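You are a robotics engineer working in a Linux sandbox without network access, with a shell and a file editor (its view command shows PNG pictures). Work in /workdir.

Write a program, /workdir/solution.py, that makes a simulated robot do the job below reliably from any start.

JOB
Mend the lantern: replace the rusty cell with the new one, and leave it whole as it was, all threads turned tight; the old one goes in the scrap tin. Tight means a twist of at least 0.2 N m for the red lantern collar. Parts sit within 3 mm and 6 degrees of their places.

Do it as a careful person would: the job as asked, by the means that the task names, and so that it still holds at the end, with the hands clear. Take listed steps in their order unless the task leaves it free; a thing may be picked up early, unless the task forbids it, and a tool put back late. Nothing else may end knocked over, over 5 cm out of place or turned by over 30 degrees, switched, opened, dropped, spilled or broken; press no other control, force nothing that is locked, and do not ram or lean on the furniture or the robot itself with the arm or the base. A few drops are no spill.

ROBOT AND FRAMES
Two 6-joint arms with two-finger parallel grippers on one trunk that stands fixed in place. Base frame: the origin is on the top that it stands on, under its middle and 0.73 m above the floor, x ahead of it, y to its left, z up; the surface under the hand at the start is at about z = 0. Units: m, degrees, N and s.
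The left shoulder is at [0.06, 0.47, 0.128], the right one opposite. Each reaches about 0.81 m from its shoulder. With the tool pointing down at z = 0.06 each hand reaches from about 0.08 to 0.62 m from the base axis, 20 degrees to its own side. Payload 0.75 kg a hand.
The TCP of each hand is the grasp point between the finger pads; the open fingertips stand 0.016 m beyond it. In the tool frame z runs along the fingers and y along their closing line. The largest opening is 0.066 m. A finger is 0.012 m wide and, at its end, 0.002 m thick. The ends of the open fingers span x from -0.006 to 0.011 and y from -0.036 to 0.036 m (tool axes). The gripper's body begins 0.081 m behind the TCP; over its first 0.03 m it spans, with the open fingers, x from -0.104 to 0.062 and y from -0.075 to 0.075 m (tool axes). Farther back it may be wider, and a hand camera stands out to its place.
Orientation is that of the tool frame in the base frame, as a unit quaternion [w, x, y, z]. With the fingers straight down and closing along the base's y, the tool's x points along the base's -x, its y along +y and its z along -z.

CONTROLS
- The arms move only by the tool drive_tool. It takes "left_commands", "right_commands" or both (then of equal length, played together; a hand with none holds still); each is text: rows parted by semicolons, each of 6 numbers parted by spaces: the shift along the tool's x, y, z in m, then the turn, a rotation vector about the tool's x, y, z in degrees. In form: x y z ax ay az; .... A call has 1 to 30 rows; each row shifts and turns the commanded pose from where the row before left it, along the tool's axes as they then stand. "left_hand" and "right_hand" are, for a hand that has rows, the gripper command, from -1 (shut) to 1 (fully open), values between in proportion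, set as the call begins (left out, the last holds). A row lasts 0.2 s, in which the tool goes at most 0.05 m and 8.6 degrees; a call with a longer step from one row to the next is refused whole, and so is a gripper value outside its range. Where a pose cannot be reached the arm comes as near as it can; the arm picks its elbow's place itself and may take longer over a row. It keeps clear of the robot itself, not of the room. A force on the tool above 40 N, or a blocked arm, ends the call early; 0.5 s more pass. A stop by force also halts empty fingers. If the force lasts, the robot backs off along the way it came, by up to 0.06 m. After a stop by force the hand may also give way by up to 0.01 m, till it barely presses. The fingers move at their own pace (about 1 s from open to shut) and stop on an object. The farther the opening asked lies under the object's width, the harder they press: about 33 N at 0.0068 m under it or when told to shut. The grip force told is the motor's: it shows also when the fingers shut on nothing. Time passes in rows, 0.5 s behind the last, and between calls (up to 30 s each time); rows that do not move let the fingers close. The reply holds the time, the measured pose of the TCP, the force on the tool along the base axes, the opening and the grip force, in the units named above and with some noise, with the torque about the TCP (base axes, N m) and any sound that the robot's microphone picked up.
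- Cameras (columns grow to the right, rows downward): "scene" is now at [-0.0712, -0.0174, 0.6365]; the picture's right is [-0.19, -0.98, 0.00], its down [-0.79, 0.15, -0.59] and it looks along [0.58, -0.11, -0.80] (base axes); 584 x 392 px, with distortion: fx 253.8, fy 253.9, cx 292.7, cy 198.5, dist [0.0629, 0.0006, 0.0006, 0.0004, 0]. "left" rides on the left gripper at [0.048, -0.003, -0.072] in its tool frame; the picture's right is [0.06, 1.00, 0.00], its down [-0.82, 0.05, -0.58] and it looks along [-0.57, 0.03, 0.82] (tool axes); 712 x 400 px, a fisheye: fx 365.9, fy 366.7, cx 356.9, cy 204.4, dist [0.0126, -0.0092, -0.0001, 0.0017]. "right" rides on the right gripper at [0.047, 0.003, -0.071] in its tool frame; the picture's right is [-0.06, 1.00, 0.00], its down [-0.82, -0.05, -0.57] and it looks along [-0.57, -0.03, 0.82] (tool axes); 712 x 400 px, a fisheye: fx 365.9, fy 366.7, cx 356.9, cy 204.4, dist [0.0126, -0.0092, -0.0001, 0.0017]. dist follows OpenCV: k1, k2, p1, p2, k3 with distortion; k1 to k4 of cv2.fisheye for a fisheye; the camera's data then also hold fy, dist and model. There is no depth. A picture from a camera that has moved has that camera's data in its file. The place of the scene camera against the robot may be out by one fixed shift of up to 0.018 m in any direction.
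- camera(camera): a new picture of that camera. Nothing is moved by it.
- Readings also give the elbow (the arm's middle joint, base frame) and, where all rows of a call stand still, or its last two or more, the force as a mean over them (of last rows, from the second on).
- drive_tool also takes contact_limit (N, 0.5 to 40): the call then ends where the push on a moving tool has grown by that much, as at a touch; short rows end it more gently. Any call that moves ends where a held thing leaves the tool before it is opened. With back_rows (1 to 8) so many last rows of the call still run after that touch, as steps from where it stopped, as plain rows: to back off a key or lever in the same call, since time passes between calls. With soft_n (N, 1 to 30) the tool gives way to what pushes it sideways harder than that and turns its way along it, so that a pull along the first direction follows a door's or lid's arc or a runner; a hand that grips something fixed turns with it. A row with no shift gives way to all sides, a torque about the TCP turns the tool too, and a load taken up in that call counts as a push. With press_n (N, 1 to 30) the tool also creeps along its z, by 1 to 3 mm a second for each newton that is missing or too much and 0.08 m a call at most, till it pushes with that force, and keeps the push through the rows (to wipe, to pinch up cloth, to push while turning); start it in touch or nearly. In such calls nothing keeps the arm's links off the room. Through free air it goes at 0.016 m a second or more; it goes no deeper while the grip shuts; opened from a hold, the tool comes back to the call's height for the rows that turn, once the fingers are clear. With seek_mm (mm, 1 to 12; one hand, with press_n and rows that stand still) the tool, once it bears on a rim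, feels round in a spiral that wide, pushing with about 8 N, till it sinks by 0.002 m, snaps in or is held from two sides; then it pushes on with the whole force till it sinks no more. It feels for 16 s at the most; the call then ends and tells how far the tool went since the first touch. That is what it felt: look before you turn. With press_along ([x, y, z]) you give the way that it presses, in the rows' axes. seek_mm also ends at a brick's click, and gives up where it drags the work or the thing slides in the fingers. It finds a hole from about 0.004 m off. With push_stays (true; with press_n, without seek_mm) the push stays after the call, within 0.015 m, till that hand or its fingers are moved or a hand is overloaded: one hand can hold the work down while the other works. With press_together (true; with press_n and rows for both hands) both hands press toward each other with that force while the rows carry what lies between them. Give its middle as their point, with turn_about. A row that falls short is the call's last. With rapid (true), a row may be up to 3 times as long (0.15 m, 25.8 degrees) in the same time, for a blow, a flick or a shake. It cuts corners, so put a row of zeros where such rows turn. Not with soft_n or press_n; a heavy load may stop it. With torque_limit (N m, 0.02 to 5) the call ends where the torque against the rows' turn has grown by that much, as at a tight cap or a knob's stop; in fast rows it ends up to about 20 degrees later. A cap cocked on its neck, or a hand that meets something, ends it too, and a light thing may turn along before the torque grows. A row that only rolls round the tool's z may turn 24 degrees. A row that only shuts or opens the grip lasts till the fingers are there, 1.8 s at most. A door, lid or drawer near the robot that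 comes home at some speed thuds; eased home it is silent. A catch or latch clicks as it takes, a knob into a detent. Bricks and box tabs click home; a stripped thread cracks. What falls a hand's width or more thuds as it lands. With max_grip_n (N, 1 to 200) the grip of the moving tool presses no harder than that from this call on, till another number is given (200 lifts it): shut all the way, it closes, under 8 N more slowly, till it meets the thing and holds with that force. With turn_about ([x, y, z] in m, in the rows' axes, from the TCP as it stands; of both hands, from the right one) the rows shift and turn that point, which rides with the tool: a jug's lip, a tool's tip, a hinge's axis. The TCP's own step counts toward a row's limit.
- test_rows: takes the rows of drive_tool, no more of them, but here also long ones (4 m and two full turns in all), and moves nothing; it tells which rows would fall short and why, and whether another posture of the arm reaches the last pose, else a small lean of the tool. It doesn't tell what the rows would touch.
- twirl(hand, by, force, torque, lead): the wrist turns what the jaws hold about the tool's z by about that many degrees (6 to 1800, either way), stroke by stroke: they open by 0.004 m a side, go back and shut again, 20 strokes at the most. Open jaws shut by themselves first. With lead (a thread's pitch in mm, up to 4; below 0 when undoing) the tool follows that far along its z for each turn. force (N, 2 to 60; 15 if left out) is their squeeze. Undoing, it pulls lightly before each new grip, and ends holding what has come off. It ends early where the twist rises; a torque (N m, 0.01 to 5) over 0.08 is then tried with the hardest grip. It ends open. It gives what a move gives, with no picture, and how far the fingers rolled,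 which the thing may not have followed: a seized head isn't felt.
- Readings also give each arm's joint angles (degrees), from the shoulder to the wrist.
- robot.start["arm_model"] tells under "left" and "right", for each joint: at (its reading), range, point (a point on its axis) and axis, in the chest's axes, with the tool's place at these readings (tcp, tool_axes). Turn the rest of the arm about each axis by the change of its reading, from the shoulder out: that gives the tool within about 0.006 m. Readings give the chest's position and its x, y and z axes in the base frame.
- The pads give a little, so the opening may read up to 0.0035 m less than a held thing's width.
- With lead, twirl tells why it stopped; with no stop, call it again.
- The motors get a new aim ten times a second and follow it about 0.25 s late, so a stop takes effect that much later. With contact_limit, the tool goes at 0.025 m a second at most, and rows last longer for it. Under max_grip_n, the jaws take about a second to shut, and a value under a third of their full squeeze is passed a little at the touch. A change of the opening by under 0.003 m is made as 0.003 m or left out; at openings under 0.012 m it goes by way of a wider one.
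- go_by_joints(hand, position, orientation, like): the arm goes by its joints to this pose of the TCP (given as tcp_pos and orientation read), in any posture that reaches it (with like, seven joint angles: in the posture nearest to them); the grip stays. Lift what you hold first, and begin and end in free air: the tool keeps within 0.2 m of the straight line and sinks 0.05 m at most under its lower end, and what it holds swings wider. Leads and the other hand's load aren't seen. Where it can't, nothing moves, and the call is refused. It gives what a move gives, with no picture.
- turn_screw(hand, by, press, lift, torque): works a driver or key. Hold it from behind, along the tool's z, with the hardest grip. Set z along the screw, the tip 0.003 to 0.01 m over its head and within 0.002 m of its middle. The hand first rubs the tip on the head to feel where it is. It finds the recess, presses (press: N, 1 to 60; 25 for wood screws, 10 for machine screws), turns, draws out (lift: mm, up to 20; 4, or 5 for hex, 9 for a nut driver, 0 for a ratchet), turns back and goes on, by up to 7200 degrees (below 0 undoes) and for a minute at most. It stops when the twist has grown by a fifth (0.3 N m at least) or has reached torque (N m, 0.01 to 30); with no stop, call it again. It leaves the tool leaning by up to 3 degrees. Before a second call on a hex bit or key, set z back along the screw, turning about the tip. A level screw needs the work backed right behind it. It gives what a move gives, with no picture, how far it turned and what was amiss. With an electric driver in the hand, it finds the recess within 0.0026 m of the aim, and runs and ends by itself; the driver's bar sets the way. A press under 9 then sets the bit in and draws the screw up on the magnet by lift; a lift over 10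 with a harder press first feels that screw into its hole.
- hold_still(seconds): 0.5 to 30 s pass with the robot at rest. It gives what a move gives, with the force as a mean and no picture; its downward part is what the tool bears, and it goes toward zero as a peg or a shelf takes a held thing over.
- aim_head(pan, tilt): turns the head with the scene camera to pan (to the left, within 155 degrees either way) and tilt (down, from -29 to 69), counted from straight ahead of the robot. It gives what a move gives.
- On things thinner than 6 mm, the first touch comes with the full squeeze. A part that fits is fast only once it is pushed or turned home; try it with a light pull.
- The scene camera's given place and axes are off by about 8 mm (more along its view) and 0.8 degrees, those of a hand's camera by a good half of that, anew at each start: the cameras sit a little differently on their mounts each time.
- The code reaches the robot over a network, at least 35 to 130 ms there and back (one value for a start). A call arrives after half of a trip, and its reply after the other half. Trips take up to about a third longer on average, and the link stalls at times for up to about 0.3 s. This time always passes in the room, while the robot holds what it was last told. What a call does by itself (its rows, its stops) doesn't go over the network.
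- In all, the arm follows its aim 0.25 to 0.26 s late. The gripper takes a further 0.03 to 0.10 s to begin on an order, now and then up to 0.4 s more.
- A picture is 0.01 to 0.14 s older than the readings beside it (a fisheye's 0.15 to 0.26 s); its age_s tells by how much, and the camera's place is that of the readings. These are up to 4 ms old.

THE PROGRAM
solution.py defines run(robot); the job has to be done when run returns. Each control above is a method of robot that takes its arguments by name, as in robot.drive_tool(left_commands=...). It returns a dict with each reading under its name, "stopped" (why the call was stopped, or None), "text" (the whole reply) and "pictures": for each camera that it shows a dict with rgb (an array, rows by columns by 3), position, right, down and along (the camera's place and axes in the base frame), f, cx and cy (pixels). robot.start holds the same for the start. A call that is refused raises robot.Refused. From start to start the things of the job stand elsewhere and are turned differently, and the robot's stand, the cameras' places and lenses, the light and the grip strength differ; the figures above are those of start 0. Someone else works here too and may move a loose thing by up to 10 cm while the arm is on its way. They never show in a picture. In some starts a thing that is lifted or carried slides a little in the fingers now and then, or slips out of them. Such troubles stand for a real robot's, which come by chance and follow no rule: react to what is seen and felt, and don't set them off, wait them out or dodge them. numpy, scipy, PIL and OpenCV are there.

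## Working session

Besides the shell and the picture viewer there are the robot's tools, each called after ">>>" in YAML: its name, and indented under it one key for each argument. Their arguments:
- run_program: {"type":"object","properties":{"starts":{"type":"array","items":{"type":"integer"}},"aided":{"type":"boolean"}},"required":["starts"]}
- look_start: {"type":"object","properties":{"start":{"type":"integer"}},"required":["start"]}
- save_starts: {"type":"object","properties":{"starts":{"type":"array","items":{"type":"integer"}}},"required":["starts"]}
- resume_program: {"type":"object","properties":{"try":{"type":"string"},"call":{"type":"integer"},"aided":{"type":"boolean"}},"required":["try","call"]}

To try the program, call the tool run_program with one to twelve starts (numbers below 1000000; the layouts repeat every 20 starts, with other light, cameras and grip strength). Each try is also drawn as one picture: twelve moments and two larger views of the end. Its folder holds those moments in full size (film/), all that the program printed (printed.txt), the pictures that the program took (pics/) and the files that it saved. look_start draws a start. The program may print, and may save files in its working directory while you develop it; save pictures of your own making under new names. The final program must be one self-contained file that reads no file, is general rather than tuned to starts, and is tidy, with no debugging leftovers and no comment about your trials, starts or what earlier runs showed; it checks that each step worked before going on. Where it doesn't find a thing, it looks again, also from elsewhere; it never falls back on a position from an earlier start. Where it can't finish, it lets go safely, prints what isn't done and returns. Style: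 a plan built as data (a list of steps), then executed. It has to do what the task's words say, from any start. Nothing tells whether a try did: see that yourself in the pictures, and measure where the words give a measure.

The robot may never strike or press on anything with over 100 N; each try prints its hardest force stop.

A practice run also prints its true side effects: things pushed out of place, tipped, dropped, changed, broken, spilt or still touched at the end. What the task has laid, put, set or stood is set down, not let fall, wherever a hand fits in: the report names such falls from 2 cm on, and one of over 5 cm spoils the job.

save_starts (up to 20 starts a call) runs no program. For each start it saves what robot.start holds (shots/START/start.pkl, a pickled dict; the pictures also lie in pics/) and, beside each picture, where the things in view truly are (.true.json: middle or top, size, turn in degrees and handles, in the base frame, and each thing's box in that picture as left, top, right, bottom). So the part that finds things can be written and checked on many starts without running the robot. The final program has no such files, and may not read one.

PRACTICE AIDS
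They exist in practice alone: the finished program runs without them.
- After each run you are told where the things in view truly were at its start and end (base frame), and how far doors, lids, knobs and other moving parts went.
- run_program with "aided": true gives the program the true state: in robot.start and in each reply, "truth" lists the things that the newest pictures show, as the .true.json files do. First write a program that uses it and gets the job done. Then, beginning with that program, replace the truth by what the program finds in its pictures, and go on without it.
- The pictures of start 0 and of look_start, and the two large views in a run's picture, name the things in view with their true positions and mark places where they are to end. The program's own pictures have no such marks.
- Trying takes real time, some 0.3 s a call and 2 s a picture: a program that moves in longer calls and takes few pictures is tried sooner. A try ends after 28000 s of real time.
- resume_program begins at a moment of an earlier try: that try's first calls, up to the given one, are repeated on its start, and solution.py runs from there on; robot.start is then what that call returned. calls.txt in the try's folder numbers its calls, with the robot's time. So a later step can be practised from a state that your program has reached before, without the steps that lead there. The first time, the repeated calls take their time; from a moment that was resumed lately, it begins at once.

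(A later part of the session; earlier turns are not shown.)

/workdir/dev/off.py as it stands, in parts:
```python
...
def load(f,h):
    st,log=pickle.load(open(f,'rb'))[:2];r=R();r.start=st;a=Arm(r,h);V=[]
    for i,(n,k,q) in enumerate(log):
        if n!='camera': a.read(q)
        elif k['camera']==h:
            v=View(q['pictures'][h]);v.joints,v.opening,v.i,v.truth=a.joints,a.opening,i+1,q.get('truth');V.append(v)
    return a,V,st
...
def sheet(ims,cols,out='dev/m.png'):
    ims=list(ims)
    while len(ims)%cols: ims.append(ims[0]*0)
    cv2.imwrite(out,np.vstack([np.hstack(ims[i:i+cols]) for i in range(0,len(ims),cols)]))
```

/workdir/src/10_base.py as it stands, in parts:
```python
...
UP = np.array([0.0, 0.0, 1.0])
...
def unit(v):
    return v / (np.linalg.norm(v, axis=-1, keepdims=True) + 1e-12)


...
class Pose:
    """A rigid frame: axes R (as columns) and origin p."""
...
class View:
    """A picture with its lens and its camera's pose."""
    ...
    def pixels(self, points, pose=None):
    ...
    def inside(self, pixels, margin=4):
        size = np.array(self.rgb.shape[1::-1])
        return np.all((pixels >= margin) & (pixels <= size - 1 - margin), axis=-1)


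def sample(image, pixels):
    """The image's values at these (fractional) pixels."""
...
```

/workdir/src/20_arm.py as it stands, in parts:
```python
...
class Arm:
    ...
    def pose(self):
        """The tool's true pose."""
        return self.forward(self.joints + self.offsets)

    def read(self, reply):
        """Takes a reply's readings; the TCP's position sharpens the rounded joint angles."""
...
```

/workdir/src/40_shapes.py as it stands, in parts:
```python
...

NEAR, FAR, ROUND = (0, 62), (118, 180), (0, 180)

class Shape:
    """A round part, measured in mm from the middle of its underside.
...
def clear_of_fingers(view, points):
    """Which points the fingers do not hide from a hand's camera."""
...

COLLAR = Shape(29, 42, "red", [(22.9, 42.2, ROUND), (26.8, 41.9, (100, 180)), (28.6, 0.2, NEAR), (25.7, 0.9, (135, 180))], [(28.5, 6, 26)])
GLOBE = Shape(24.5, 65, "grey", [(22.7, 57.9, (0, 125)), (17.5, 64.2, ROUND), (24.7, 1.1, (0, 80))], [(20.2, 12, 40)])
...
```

View /workdir/dev/m.png

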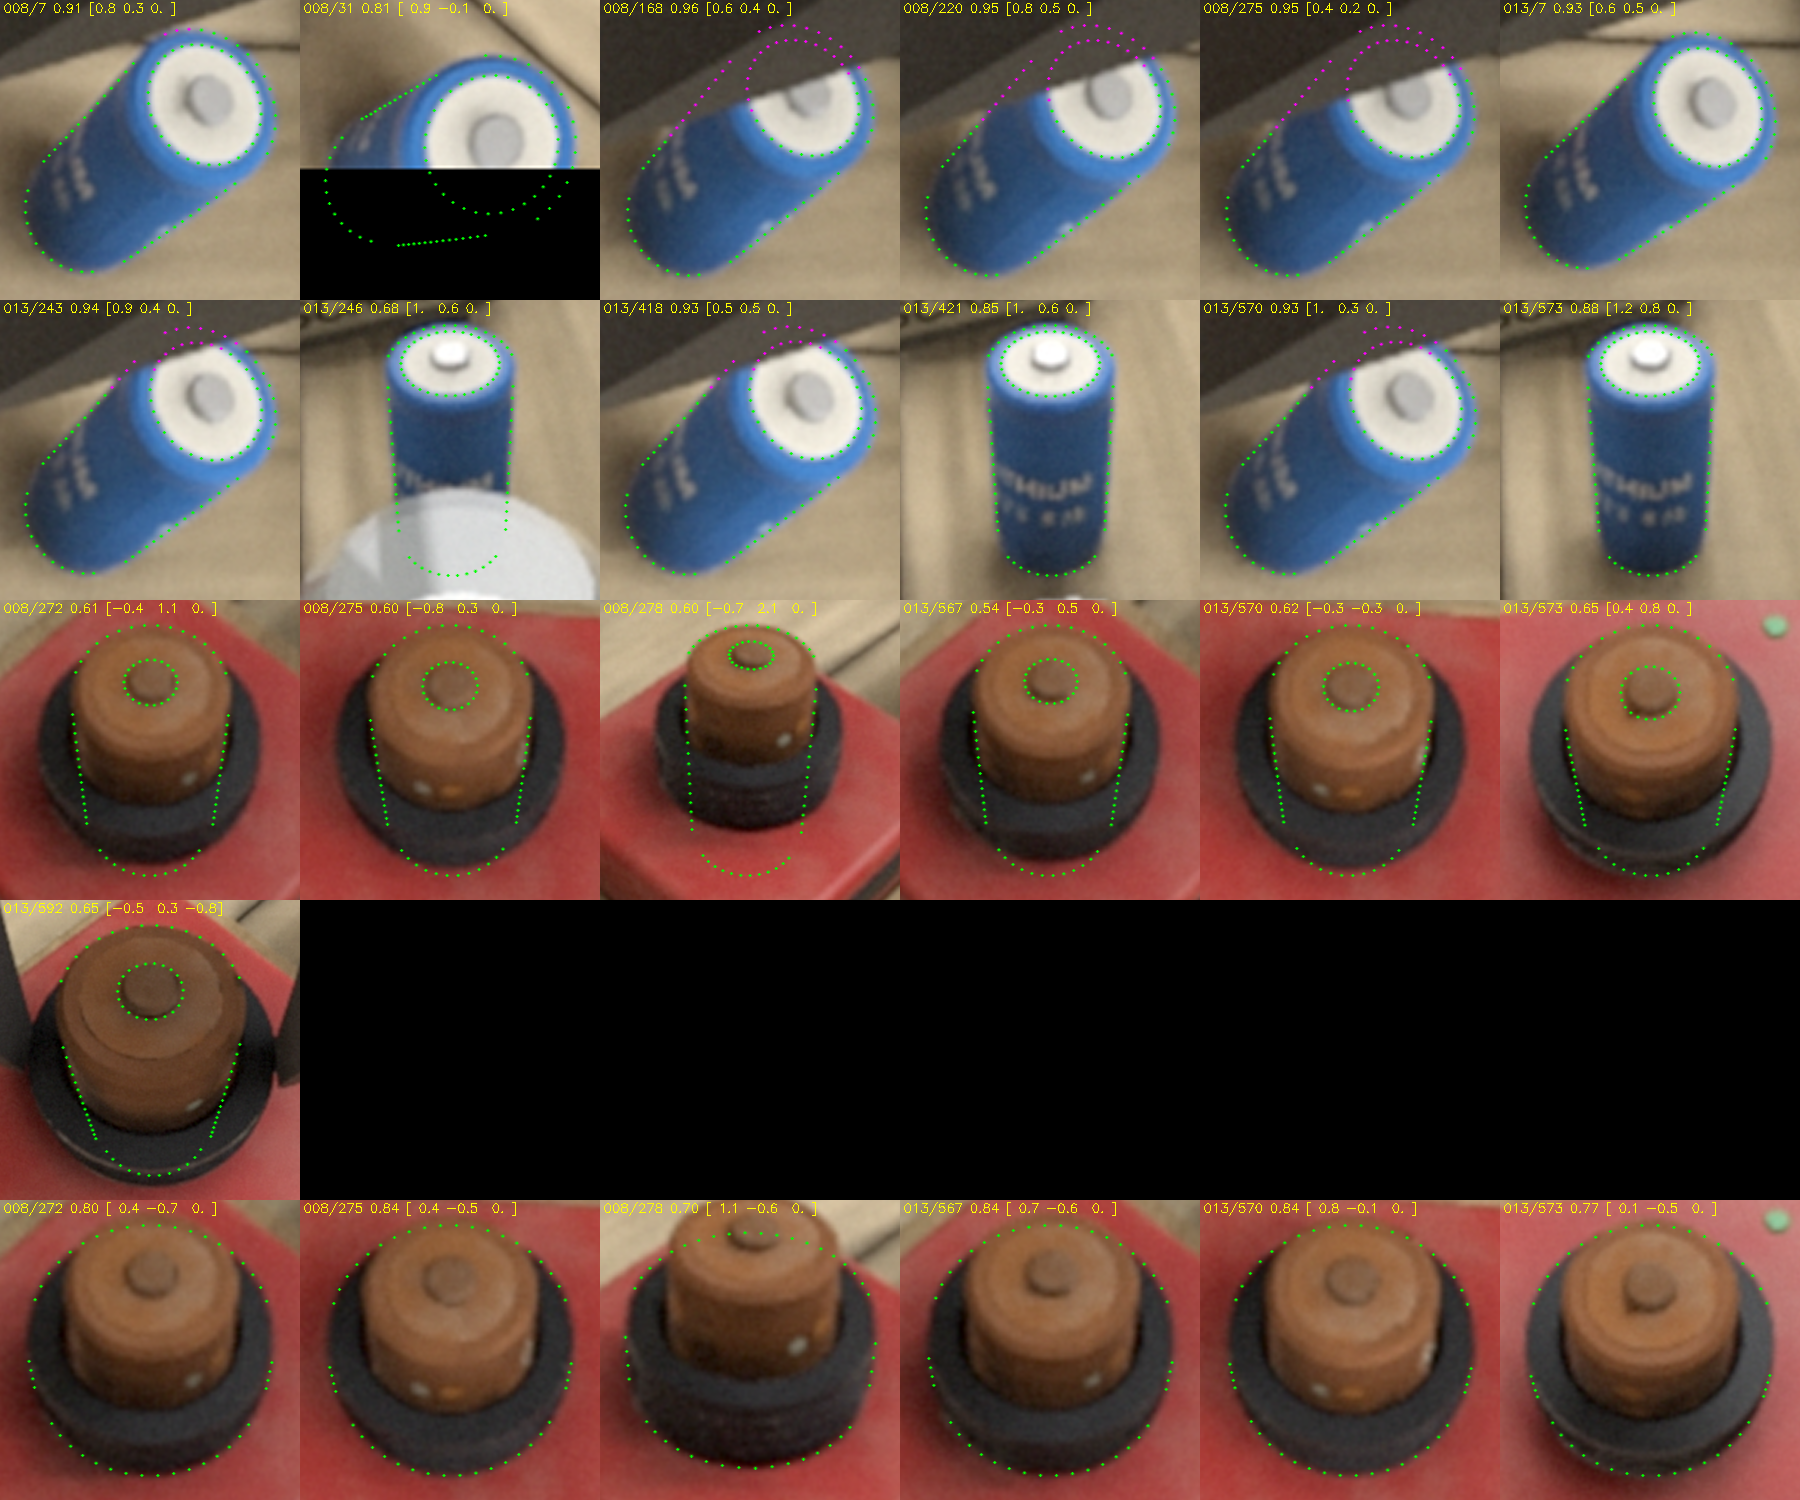

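```bash
cd /workdir; python - <<'E'
s=open('src/40_shapes.py').read()
s=s[:s.index('COLLAR = ')]+'''COLLAR = Shape(29, 42, "red", [(22.9, 42.2, ROUND), (26.8, 41.9, FAR), (28.6, 0.2, NEAR), (25.7, 0.9, (135, 180))],
               [(28.5, 6, 26)])
GLOBE = Shape(22.5, 65, "grey", [(22.7, 57.9, (0, 125)), (17.5, 64.2, ROUND), (24.7, 1.1, (0, 80))], [(20.2, 12, 40)])
HEAD = Shape(20, 48, "grey", [(24.3, 0, (0, 75)), (19.4, 3.5, NEAR), (19.4, 26.4, NEAR), (16.3, 41.6, (0, 125)),
                              (19, 40.2, (80, 150)), (6.7, 56.9, FAR)], [(19.2, 16, 40), (7.2, 44, 56)])
NEW_CELL = Shape(16, 67, "blue", [(15.8, 65.8, FAR), (12, 66.8, ROUND), (14.9, 0.2, NEAR)], [(15.7, 4, 64)])
OLD_CELL = Shape(16, 67, "rust", [(15.8, 65.8, FAR), (5.3, 68.9, ROUND), (14.9, 0.2, NEAR)], [(15.9, 4, 64)])
NECK = Shape(24.5, 56, "black", [(24.1, 55.4, FAR), (24.2, 36, NEAR)], [(24.9, 39, 54)])
'''
s=s.replace('(118, 180)','(100, 180)')
open('src/40_shapes.py','w').write(s)
E
ls shots/0 shots/0/pics; python - <<'E'
import json
print(open('/workdir/shots/0/pics/000_scene.true.json').read()[:900])
E
cat > dev/col.py <<'E'
exec(open('dev/off.py').read())
import json
ims=[]
for s in range(20):
    st=pickle.load(open(f'shots/{s}/start.pkl','rb'));row=[]
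    for c in ('scene','left','right'):
        v=View(st['pictures'][c]);g=np.stack([*np.meshgrid(np.arange(.12,.45,.01),np.arange(-.3,.3,.01)),np.zeros((60,33))],-1);px=v.pixels(g);rgb=sample(v.rgb,px)[v.inside(px)];rgb=rgb[rgb.max(1)>70]
        L=np.log(rgb+10);row.append('%s %s'%(np.median(rgb,0).round(),np.median(L[:,[0,2]]-L[:,1:2],0).round(2)))
    print(s,*row,st['right_tcp_pos'],st['left_tcp_pos'])
    ims.append(cv2.resize(st['pictures']['scene']['rgb'][...,::-1],None,fx=.62,fy=.62,interpolation=cv2.INTER_AREA))
sheet(ims,5)
E
python dev/col.py
```

```text
shots/0:
pics
start.pkl

shots/0/pics:
000_left.json
000_left.png
000_left.true.json
000_right.json
000_right.png
000_right.true.json
000_scene.json
000_scene.png
000_scene.true.json
{"time_s": 0.0, "things": [{"name": "cell", "centre": [0.319, 0.05, 0.035], "size": [0.032, 0.032, 0.07], "yaw": 66.0, "tilt": 0, "foot_top_z": [0.0, 0.07], "box": [227, 208, 243, 231]}, {"name": "white light head", "centre": [0.33, 0.16, 0.085], "size": [0.049, 0.049, 0.058], "yaw": -90.0, "tilt": 0, "foot_top_z": [0.056, 0.114], "box": [181, 203, 197, 221]}, {"name": "silver reflector", "centre": [0.33, 0.16, 0.09], "size": [0.038, 0.038, 0.016], "yaw": -90.0, "tilt": 0, "foot_top_z": [0.082, 0.098], "box": [178, 203, 195, 219]}, {"name": "clear lantern globe", "centre": [0.33, 0.16, 0.092], "size": [0.049, 0.049, 0.065], "yaw": -90.0, "tilt": 0, "foot_top_z": [0.059, 0.124], "box": [173, 197, 197, 221]}, {"name": "red lantern collar", "centre": [0.33, 0.16, 0.059], "size": [0.058, 0.058, 0.042], "yaw": -90.0, "tilt": 0, "foot_top_z": [0.038, 0.08], "box": [176, 206, 205, 232]}, {"name
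0 [142. 133. 108.] [ 0.06 -0.2 ] [163. 144. 112.] [ 0.13 -0.24] [143. 125.  98.] [ 0.13 -0.23] [0.2892, -0.002, 0.2298] [0.3077, 0.2836, 0.3305]
1 [150. 136. 108.] [ 0.09 -0.22] [191. 178. 145.] [ 0.07 -0.2 ] [137. 122.  96.] [ 0.12 -0.23] [0.3345, -0.1098, 0.2284] [0.3024, 0.1817, 0.2768]
2 [166. 148. 116.] [ 0.11 -0.23] [177. 160. 128.] [ 0.09 -0.21] [145. 129. 102.] [ 0.11 -0.23] [0.2895, 0.0012, 0.2225] [0.308, 0.2833, 0.3092]
3 [166. 145. 114.] [ 0.13 -0.23] [132. 115.  92.] [ 0.14 -0.23] [145. 124.  97.] [ 0.14 -0.23] [0.2893, 0.0002, 0.2281] [0.3803, 0.3295, 0.2297]
4 [152. 130. 100.] [ 0.15 -0.25] [159. 142. 113.] [ 0.11 -0.23] [147. 138. 113.] [ 0.06 -0.19] [0.3483, -0.0577, 0.2274] [0.4003, 0.2911, 0.2292]
5 [143. 130. 102.] [ 0.09 -0.22] [167. 143. 110.] [ 0.14 -0.24] [154. 136. 107.] [ 0.11 -0.22] [0.3952, -0.4695, 0.2029] [0.2925, 0.299, 0.3416]
6 [169. 140. 100.] [ 0.18 -0.31] [157. 135. 105.] [ 0.14 -0.23] [183. 161. 124.] [ 0.13 -0.25] [0.3489, -0.0556, 0.2278] [0.3726, 0.2865, 0.2296]
7 [144. 126.  98.] [ 0.12 -0.23] [150. 136. 107.] [ 0.1  -0.22] [172. 154. 121.] [ 0.11 -0.23] [0.277, -0.08, 0.2695] [0.3192, 0.1499, 0.2288]
8 [159. 127.  92.] [ 0.21 -0.3 ] [149. 131. 101.] [ 0.12 -0.25] [154. 133. 101.] [ 0.13 -0.26] [0.3221, -0.1426, 0.2773] [0.3392, 0.0956, 0.2628]
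9 [160. 143. 112.] [ 0.1  -0.24] [143. 127.  96.] [ 0.12 -0.27] [131. 118.  93.] [ 0.11 -0.24] [0.289, -0.0021, 0.2279] [0.3018, 0.2908, 0.3417]
10 [164. 144. 111.] [ 0.12 -0.25] [185. 161. 123.] [ 0.13 -0.25] [165. 147. 114.] [ 0.11 -0.24] [0.3955, -0.469, 0.2033] [0.2955, 0.3333, 0.3307]
11 [185. 159. 124.] [ 0.14 -0.23] [142. 113.  83.] [ 0.22 -0.28] [136. 118.  90.] [ 0.13 -0.25] [0.327, -0.1322, 0.2286] [0.3284, 0.1287, 0.2288]
12 [170. 147. 109.] [ 0.14 -0.28] [127. 112.  86.] [ 0.12 -0.25] [136. 120.  94.] [ 0.09 -0.24] [0.3249, -0.1367, 0.2289] [0.3149, 0.1592, 0.229]
13 [144. 123.  95.] [ 0.14 -0.24] [138. 122.  95.] [ 0.12 -0.24] [139. 120.  94.] [ 0.13 -0.23] [0.3363, -0.1075, 0.229] [0.2996, 0.1869, 0.2584]
14 [147. 132. 101.] [ 0.1  -0.25] [130. 115.  91.] [ 0.14 -0.25] [155. 139. 109.] [ 0.11 -0.24] [0.346, -0.0697, 0.2276] [0.344, 0.2367, 0.2295]
15 [156. 139. 108.] [ 0.11 -0.24] [152. 135. 102.] [ 0.12 -0.25] [150. 130.  96.] [ 0.13 -0.27] [0.2888, 0.0007, 0.2299] [0.3533, 0.2975, 0.2584]
16 [147. 131. 102.] [ 0.1  -0.23] [129. 116.  91.] [ 0.11 -0.23] [132. 113.  85.] [ 0.14 -0.27] [0.2962, -0.191, 0.2684] [0.3405, 0.0911, 0.2284]
17 [152. 130.  98.] [ 0.14 -0.26] [156. 141. 111.] [ 0.1  -0.22] [151. 130.  98.] [ 0.14 -0.26] [0.3473, -0.063, 0.2278] [0.2859, 0.2085, 0.3121]
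18 [194. 167. 127.] [ 0.14 -0.26] [155. 139. 106.] [ 0.11 -0.25] [151. 137. 111.] [ 0.09 -0.19] [0.3324, -0.1175, 0.26] [0.3224, 0.1422, 0.2288]
19 [151. 132. 100.] [ 0.12 -0.26] [155. 139. 111.] [ 0.1  -0.22] [152. 135. 101.] [ 0.12 -0.26] [0.3959, -0.469, 0.2037] [0.4071, 0.3695, 0.2683]
```

View /workdir/dev/m.png

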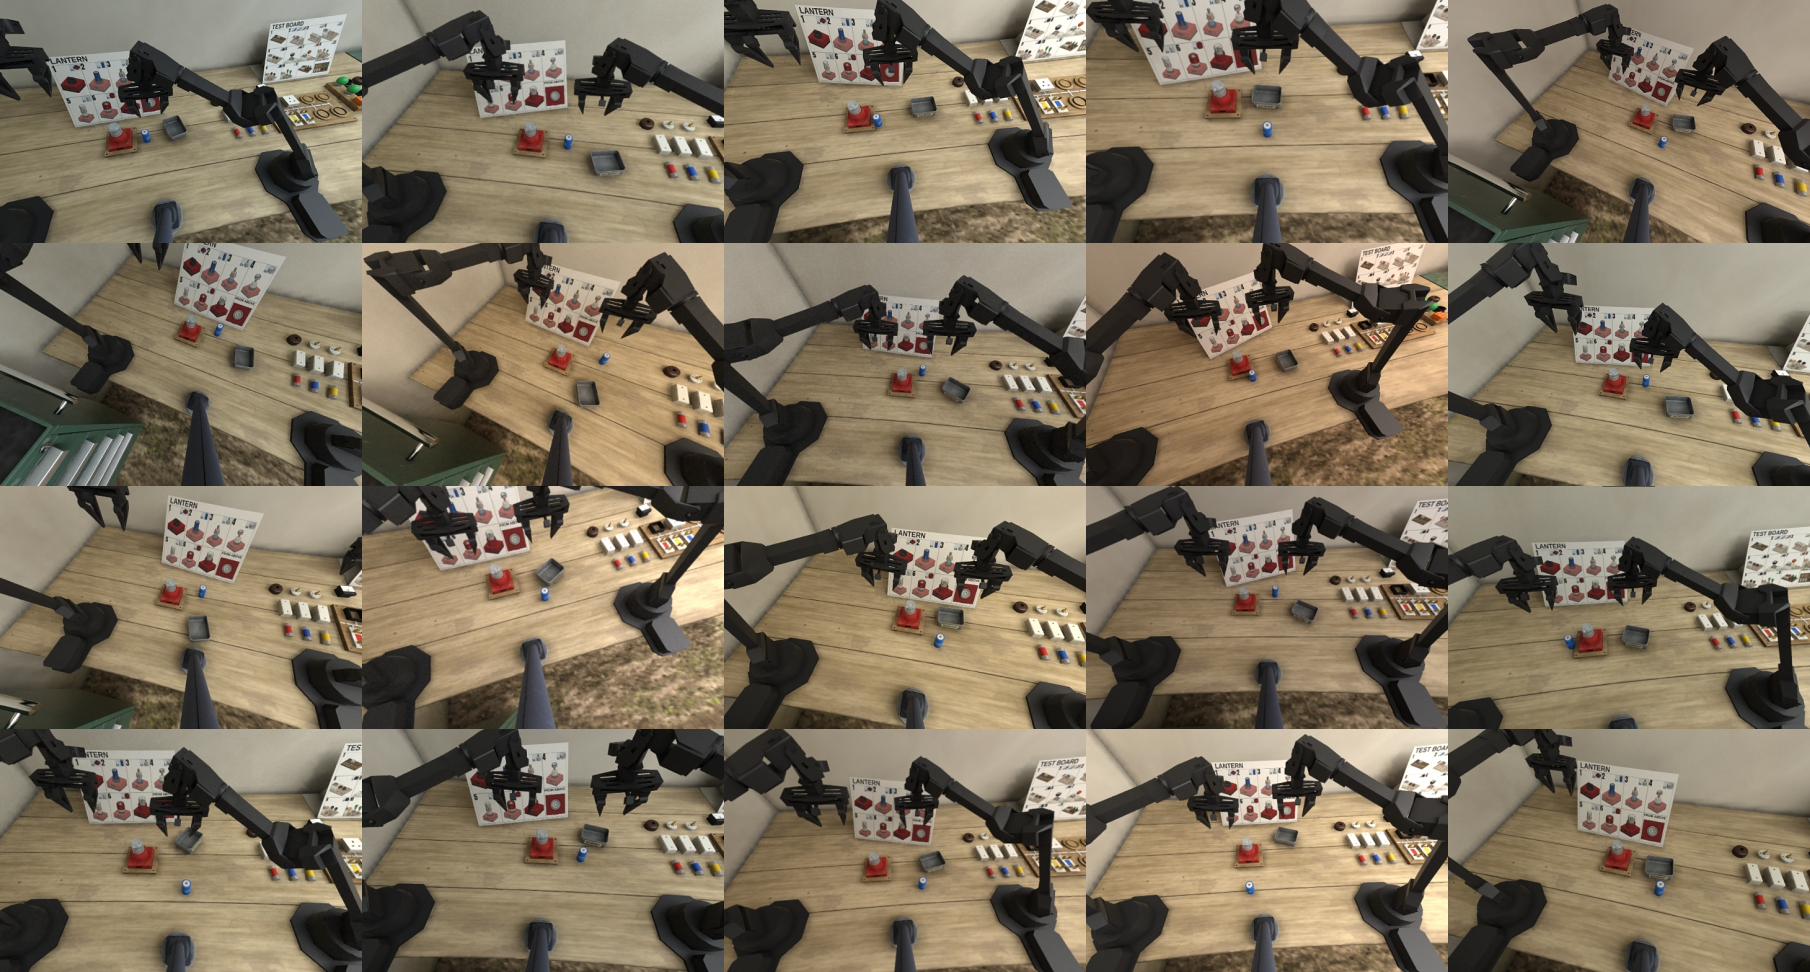

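```bash
cd /workdir; cat > dev/col2.py <<'E'
exec(open('dev/off.py').read())
import json
D=pickle.load(open('dev/D.pkl','rb'))
def mk(d):
    v=View.__new__(View);v.__dict__=dict(d,tensors={});v.pose=Pose(*d['pose']);v.tool=Pose(*d['tool']);v.rgb=d['rgb'].astype(np.float32);return v
def tints(v):
    L=np.log(cv2.GaussianBlur(v.rgb,(0,0),.7)+10);t=np.dstack([L[...,0]-L[...,1],L[...,2]-L[...,1],L.mean(2)])
    w=t[(abs(t[...,0]-.14)<.12)&(abs(t[...,1]+.27)<.12)&(t[...,2]>4.2)];return t-np.median(w,0)
for key in D:
    sh=globals()[key];out=[]
    for d,p,held,name in D[key]:
        if held: continue
        v=mk(d);u=unit((v.pose.p-p)*[1,1,0]);a,z=np.meshgrid(np.linspace(-.9,.9,7),np.linspace(.75 if key in('OLD_CELL','NECK') else .1,.95,8))
        P=p+sh.radius*(np.cos(a)[...,None]*u+np.sin(a)[...,None]*np.cross(UP,u))+sh.height*z[...,None]*UP;P=P.reshape(-1,3);px=v.pixels(P);ok=v.inside(px)&clear_of_fingers(v,P)
        out.append(sample(tints(v),px)[ok])
    print(key,np.percentile(np.vstack(out),[5,25,50,75,95],axis=0).T.round(2).tolist())
out={'scrap tin':[],'cell':[],'red lantern foot':[],'wood':[],'dark':[]}
for s in range(20):
    st=pickle.load(open(f'shots/{s}/start.pkl','rb'));v=View(st['pictures']['scene']);t=tints(v)
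    for th in json.load(open(f'shots/{s}/pics/000_scene.true.json'))['things']:
        if th['name'] in out:
            l,tp,r,b=th['box'];w,h=r-l,b-tp;out[th['name']].append(t[tp+h//3:b-h//4,l+w//3:r-w//3].reshape(-1,3))
    g=np.stack([*np.meshgrid(np.arange(.15,.4,.01),np.arange(.25,.3,.01)),np.zeros((5,25))],-1);out['wood'].append(sample(t,v.pixels(g)).reshape(-1,3))
    out['dark'].append(sample(t,v.pixels(np.array([[.06,.47,.05],[0,0,.1],[.06,-.47,.05]]))))
for k in out: print(k,np.percentile(np.vstack(out[k]),[5,25,50,75,95],axis=0).T.round(2).tolist())
E
python dev/col2.py
```

```text
NEW_CELL [[-0.72, -0.58, -0.44, -0.26, -0.13], [0.28, 0.48, 0.63, 0.69, 0.75], [-1.27, -1.02, -0.86, -0.62, -0.21]]
COLLAR [[0.26, 0.68, 0.82, 0.9, 0.97], [-0.03, 0.0, 0.03, 0.07, 0.12], [-1.25, -1.04, -0.85, -0.73, -0.52]]
GLOBE [[-0.12, -0.08, -0.05, -0.03, 0.1], [0.04, 0.09, 0.13, 0.17, 0.22], [-0.38, -0.19, -0.06, 0.03, 0.13]]
HEAD [[-0.1, -0.07, -0.04, -0.01, 0.06], [0.0, 0.04, 0.09, 0.14, 0.19], [-0.57, -0.32, -0.18, -0.05, 0.22]]
OLD_CELL [[0.24, 0.33, 0.38, 0.41, 0.43], [-0.3, -0.24, -0.2, -0.14, -0.04], [-1.7, -1.48, -1.27, -0.98, -0.75]]
NECK [[-0.03, 0.05, 0.1, 0.19, 0.42], [0.11, 0.16, 0.2, 0.25, 0.28], [-1.95, -1.73, -1.55, -1.34, -1.15]]Traceback (most recent call last):
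  File "/workdir/dev/col2.py", line 22, in <module>
    l,tp,r,b=th['box'];w,h=r-l,b-tp;out[th['name']].append(t[tp+h//3:b-h//4,l+w//3:r-w//3].reshape(-1,3))
             ~~^^^^^^^
KeyError: 'box'
```

```bash
cd /workdir; sed -i "s/if th\['name'\] in out:/if th['name'] in out and 'box' in th:/" dev/col2.py; python dev/col2.py | tail -5; python - <<'E'
import json
for s in range(20):
    T={t['name']:t for t in json.load(open(f'/workdir/shots/{s}/pics/000_scene.true.json'))['things'] if 'centre' in t}
    print(s,[ (n[:4],T[n]['centre'][:2],T[n]['yaw'],T[n]['size'] if s==0 else '') for n in ('red lantern foot','cell','scrap tin','leaflet') if n in T])
E
```

```text
scrap tin [[-0.14, -0.13, -0.12, -0.11, -0.09], [0.18, 0.2, 0.21, 0.22, 0.23], [-0.64, -0.51, -0.42, -0.34, -0.25]]
cell [[-0.85, -0.75, -0.64, -0.42, -0.13], [0.24, 0.56, 0.7, 0.75, 0.79], [-0.79, -0.63, -0.47, -0.2, 0.35]]
red lantern foot [[0.41, 0.9, 0.99, 1.02, 1.09], [0.07, 0.1, 0.12, 0.14, 0.18], [-1.06, -0.88, -0.77, -0.67, -0.44]]
wood [[-0.01, -0.0, 0.0, 0.01, 0.02], [-0.04, -0.02, -0.01, 0.0, 0.02], [-0.22, -0.05, -0.0, 0.05, 0.12]]
dark [[-0.14, -0.11, -0.1, -0.08, -0.06], [0.13, 0.19, 0.22, 0.26, 0.32], [-1.84, -1.49, -1.32, -1.01, -0.64]]
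0 [('red ', [0.329, 0.16], -90.0, [0.092, 0.094, 0.056]), ('cell', [0.319, 0.05], 66.0, [0.032, 0.032, 0.07]), ('scra', [0.349, -0.082], -166.0, [0.11, 0.085, 0.04]), ('leaf', [0.554, 0.165], -88.0, [0.42, 0.193, 0.265])]
1 [('red ', [0.329, 0.11], -90.0, ''), ('cell', [0.332, -0.04], 100.0, ''), ('scra', [0.265, -0.185], -78.0, ''), ('leaf', [0.59, 0.196], -74.0, '')]
2 [('red ', [0.279, 0.16], -90.0, ''), ('cell', [0.247, 0.079], 69.0, ''), ('scra', [0.302, -0.131], -88.0, ''), ('leaf', [0.581, 0.147], -99.0, '')]
3 [('red ', [0.329, 0.16], -90.0, ''), ('cell', [0.201, -0.004], 87.0, ''), ('scra', [0.348, -0.005], -96.0, ''), ('leaf', [0.562, 0.239], -79.0, '')]
4 [('red ', [0.329, 0.11], -90.0, ''), ('cell', [0.233, -0.017], 73.0, ''), ('scra', [0.381, -0.082], -75.0, ''), ('leaf', [0.605, 0.216], -100.0, '')]
5 [('red ', [0.329, 0.16], -90.0, ''), ('cell', [0.387, 0.027], -180.0, '')]
6 [('red ', [0.279, 0.11], -90.0, ''), ('cell', [0.366, -0.09], 52.0, ''), ('scra', [0.162, -0.064], 26.0, ''), ('leaf', [0.547, 0.201], -94.0, '')]
7 [('red ', [0.279, 0.06], -90.0, ''), ('cell', [0.356, -0.037], -126.0, ''), ('scra', [0.264, -0.196], -122.0, ''), ('leaf', [0.588, 0.105], -95.0, '')]
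8 [('red ', [0.329, 0.01], -90.0, ''), ('cell', [0.246, -0.037], 122.0, ''), ('scra', [0.292, -0.229], -176.0, ''), ('leaf', [0.59, -0.006], -70.0, '')]
9 [('red ', [0.329, 0.16], -90.0, ''), ('cell', [0.367, 0.014], -47.0, ''), ('scra', [0.265, -0.137], -82.0, ''), ('leaf', [0.564, 0.222], -84.0, '')]
10 [('red ', [0.279, 0.16], -90.0, ''), ('cell', [0.324, 0.018], 131.0, '')]
11 [('red ', [0.329, 0.06], -90.0, ''), ('cell', [0.209, -0.103], -154.0, ''), ('scra', [0.316, -0.158], 120.0, ''), ('leaf', [0.573, 0.103], -90.0, '')]
12 [('red ', [0.329, 0.06], -90.0, ''), ('cell', [0.236, -0.071], 162.0, ''), ('scra', [0.362, -0.115], -90.0, ''), ('leaf', [0.547, -0.022], -91.0, '')]
13 [('red ', [0.329, 0.11], -90.0, ''), ('cell', [0.392, -0.039], -100.0, ''), ('scra', [0.275, -0.177], -119.0, ''), ('leaf', [0.606, 0.059], -72.0, '')]
14 [('red ', [0.329, 0.11], -90.0, ''), ('cell', [0.326, 0.192], -70.0, ''), ('scra', [0.329, -0.083], -109.0, ''), ('leaf', [0.665, 0.14], -91.0, '')]
15 [('red ', [0.329, 0.16], -90.0, ''), ('cell', [0.196, -0.024], -151.0, ''), ('scra', [0.427, -0.037], -35.0, ''), ('leaf', [0.642, 0.235], -87.0, '')]
16 [('red ', [0.329, 0.01], -90.0, ''), ('cell', [0.297, -0.149], 158.0, ''), ('scra', [0.408, -0.215], -105.0, ''), ('leaf', [0.586, 0.118], -79.0, '')]
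17 [('red ', [0.279, 0.11], -90.0, ''), ('cell', [0.179, -0.092], 55.0, ''), ('scra', [0.292, -0.155], -76.0, ''), ('leaf', [0.538, 0.016], -102.0, '')]
18 [('red ', [0.329, 0.06], -90.0, ''), ('cell', [0.153, 0.052], 136.0, ''), ('scra', [0.426, -0.133], 70.0, ''), ('leaf', [0.64, 0.0], -89.0, '')]
19 [('cell', [0.226, -0.023], 54.0, ''), ('leaf', [0.551, 0.192], -93.0, '')]
```

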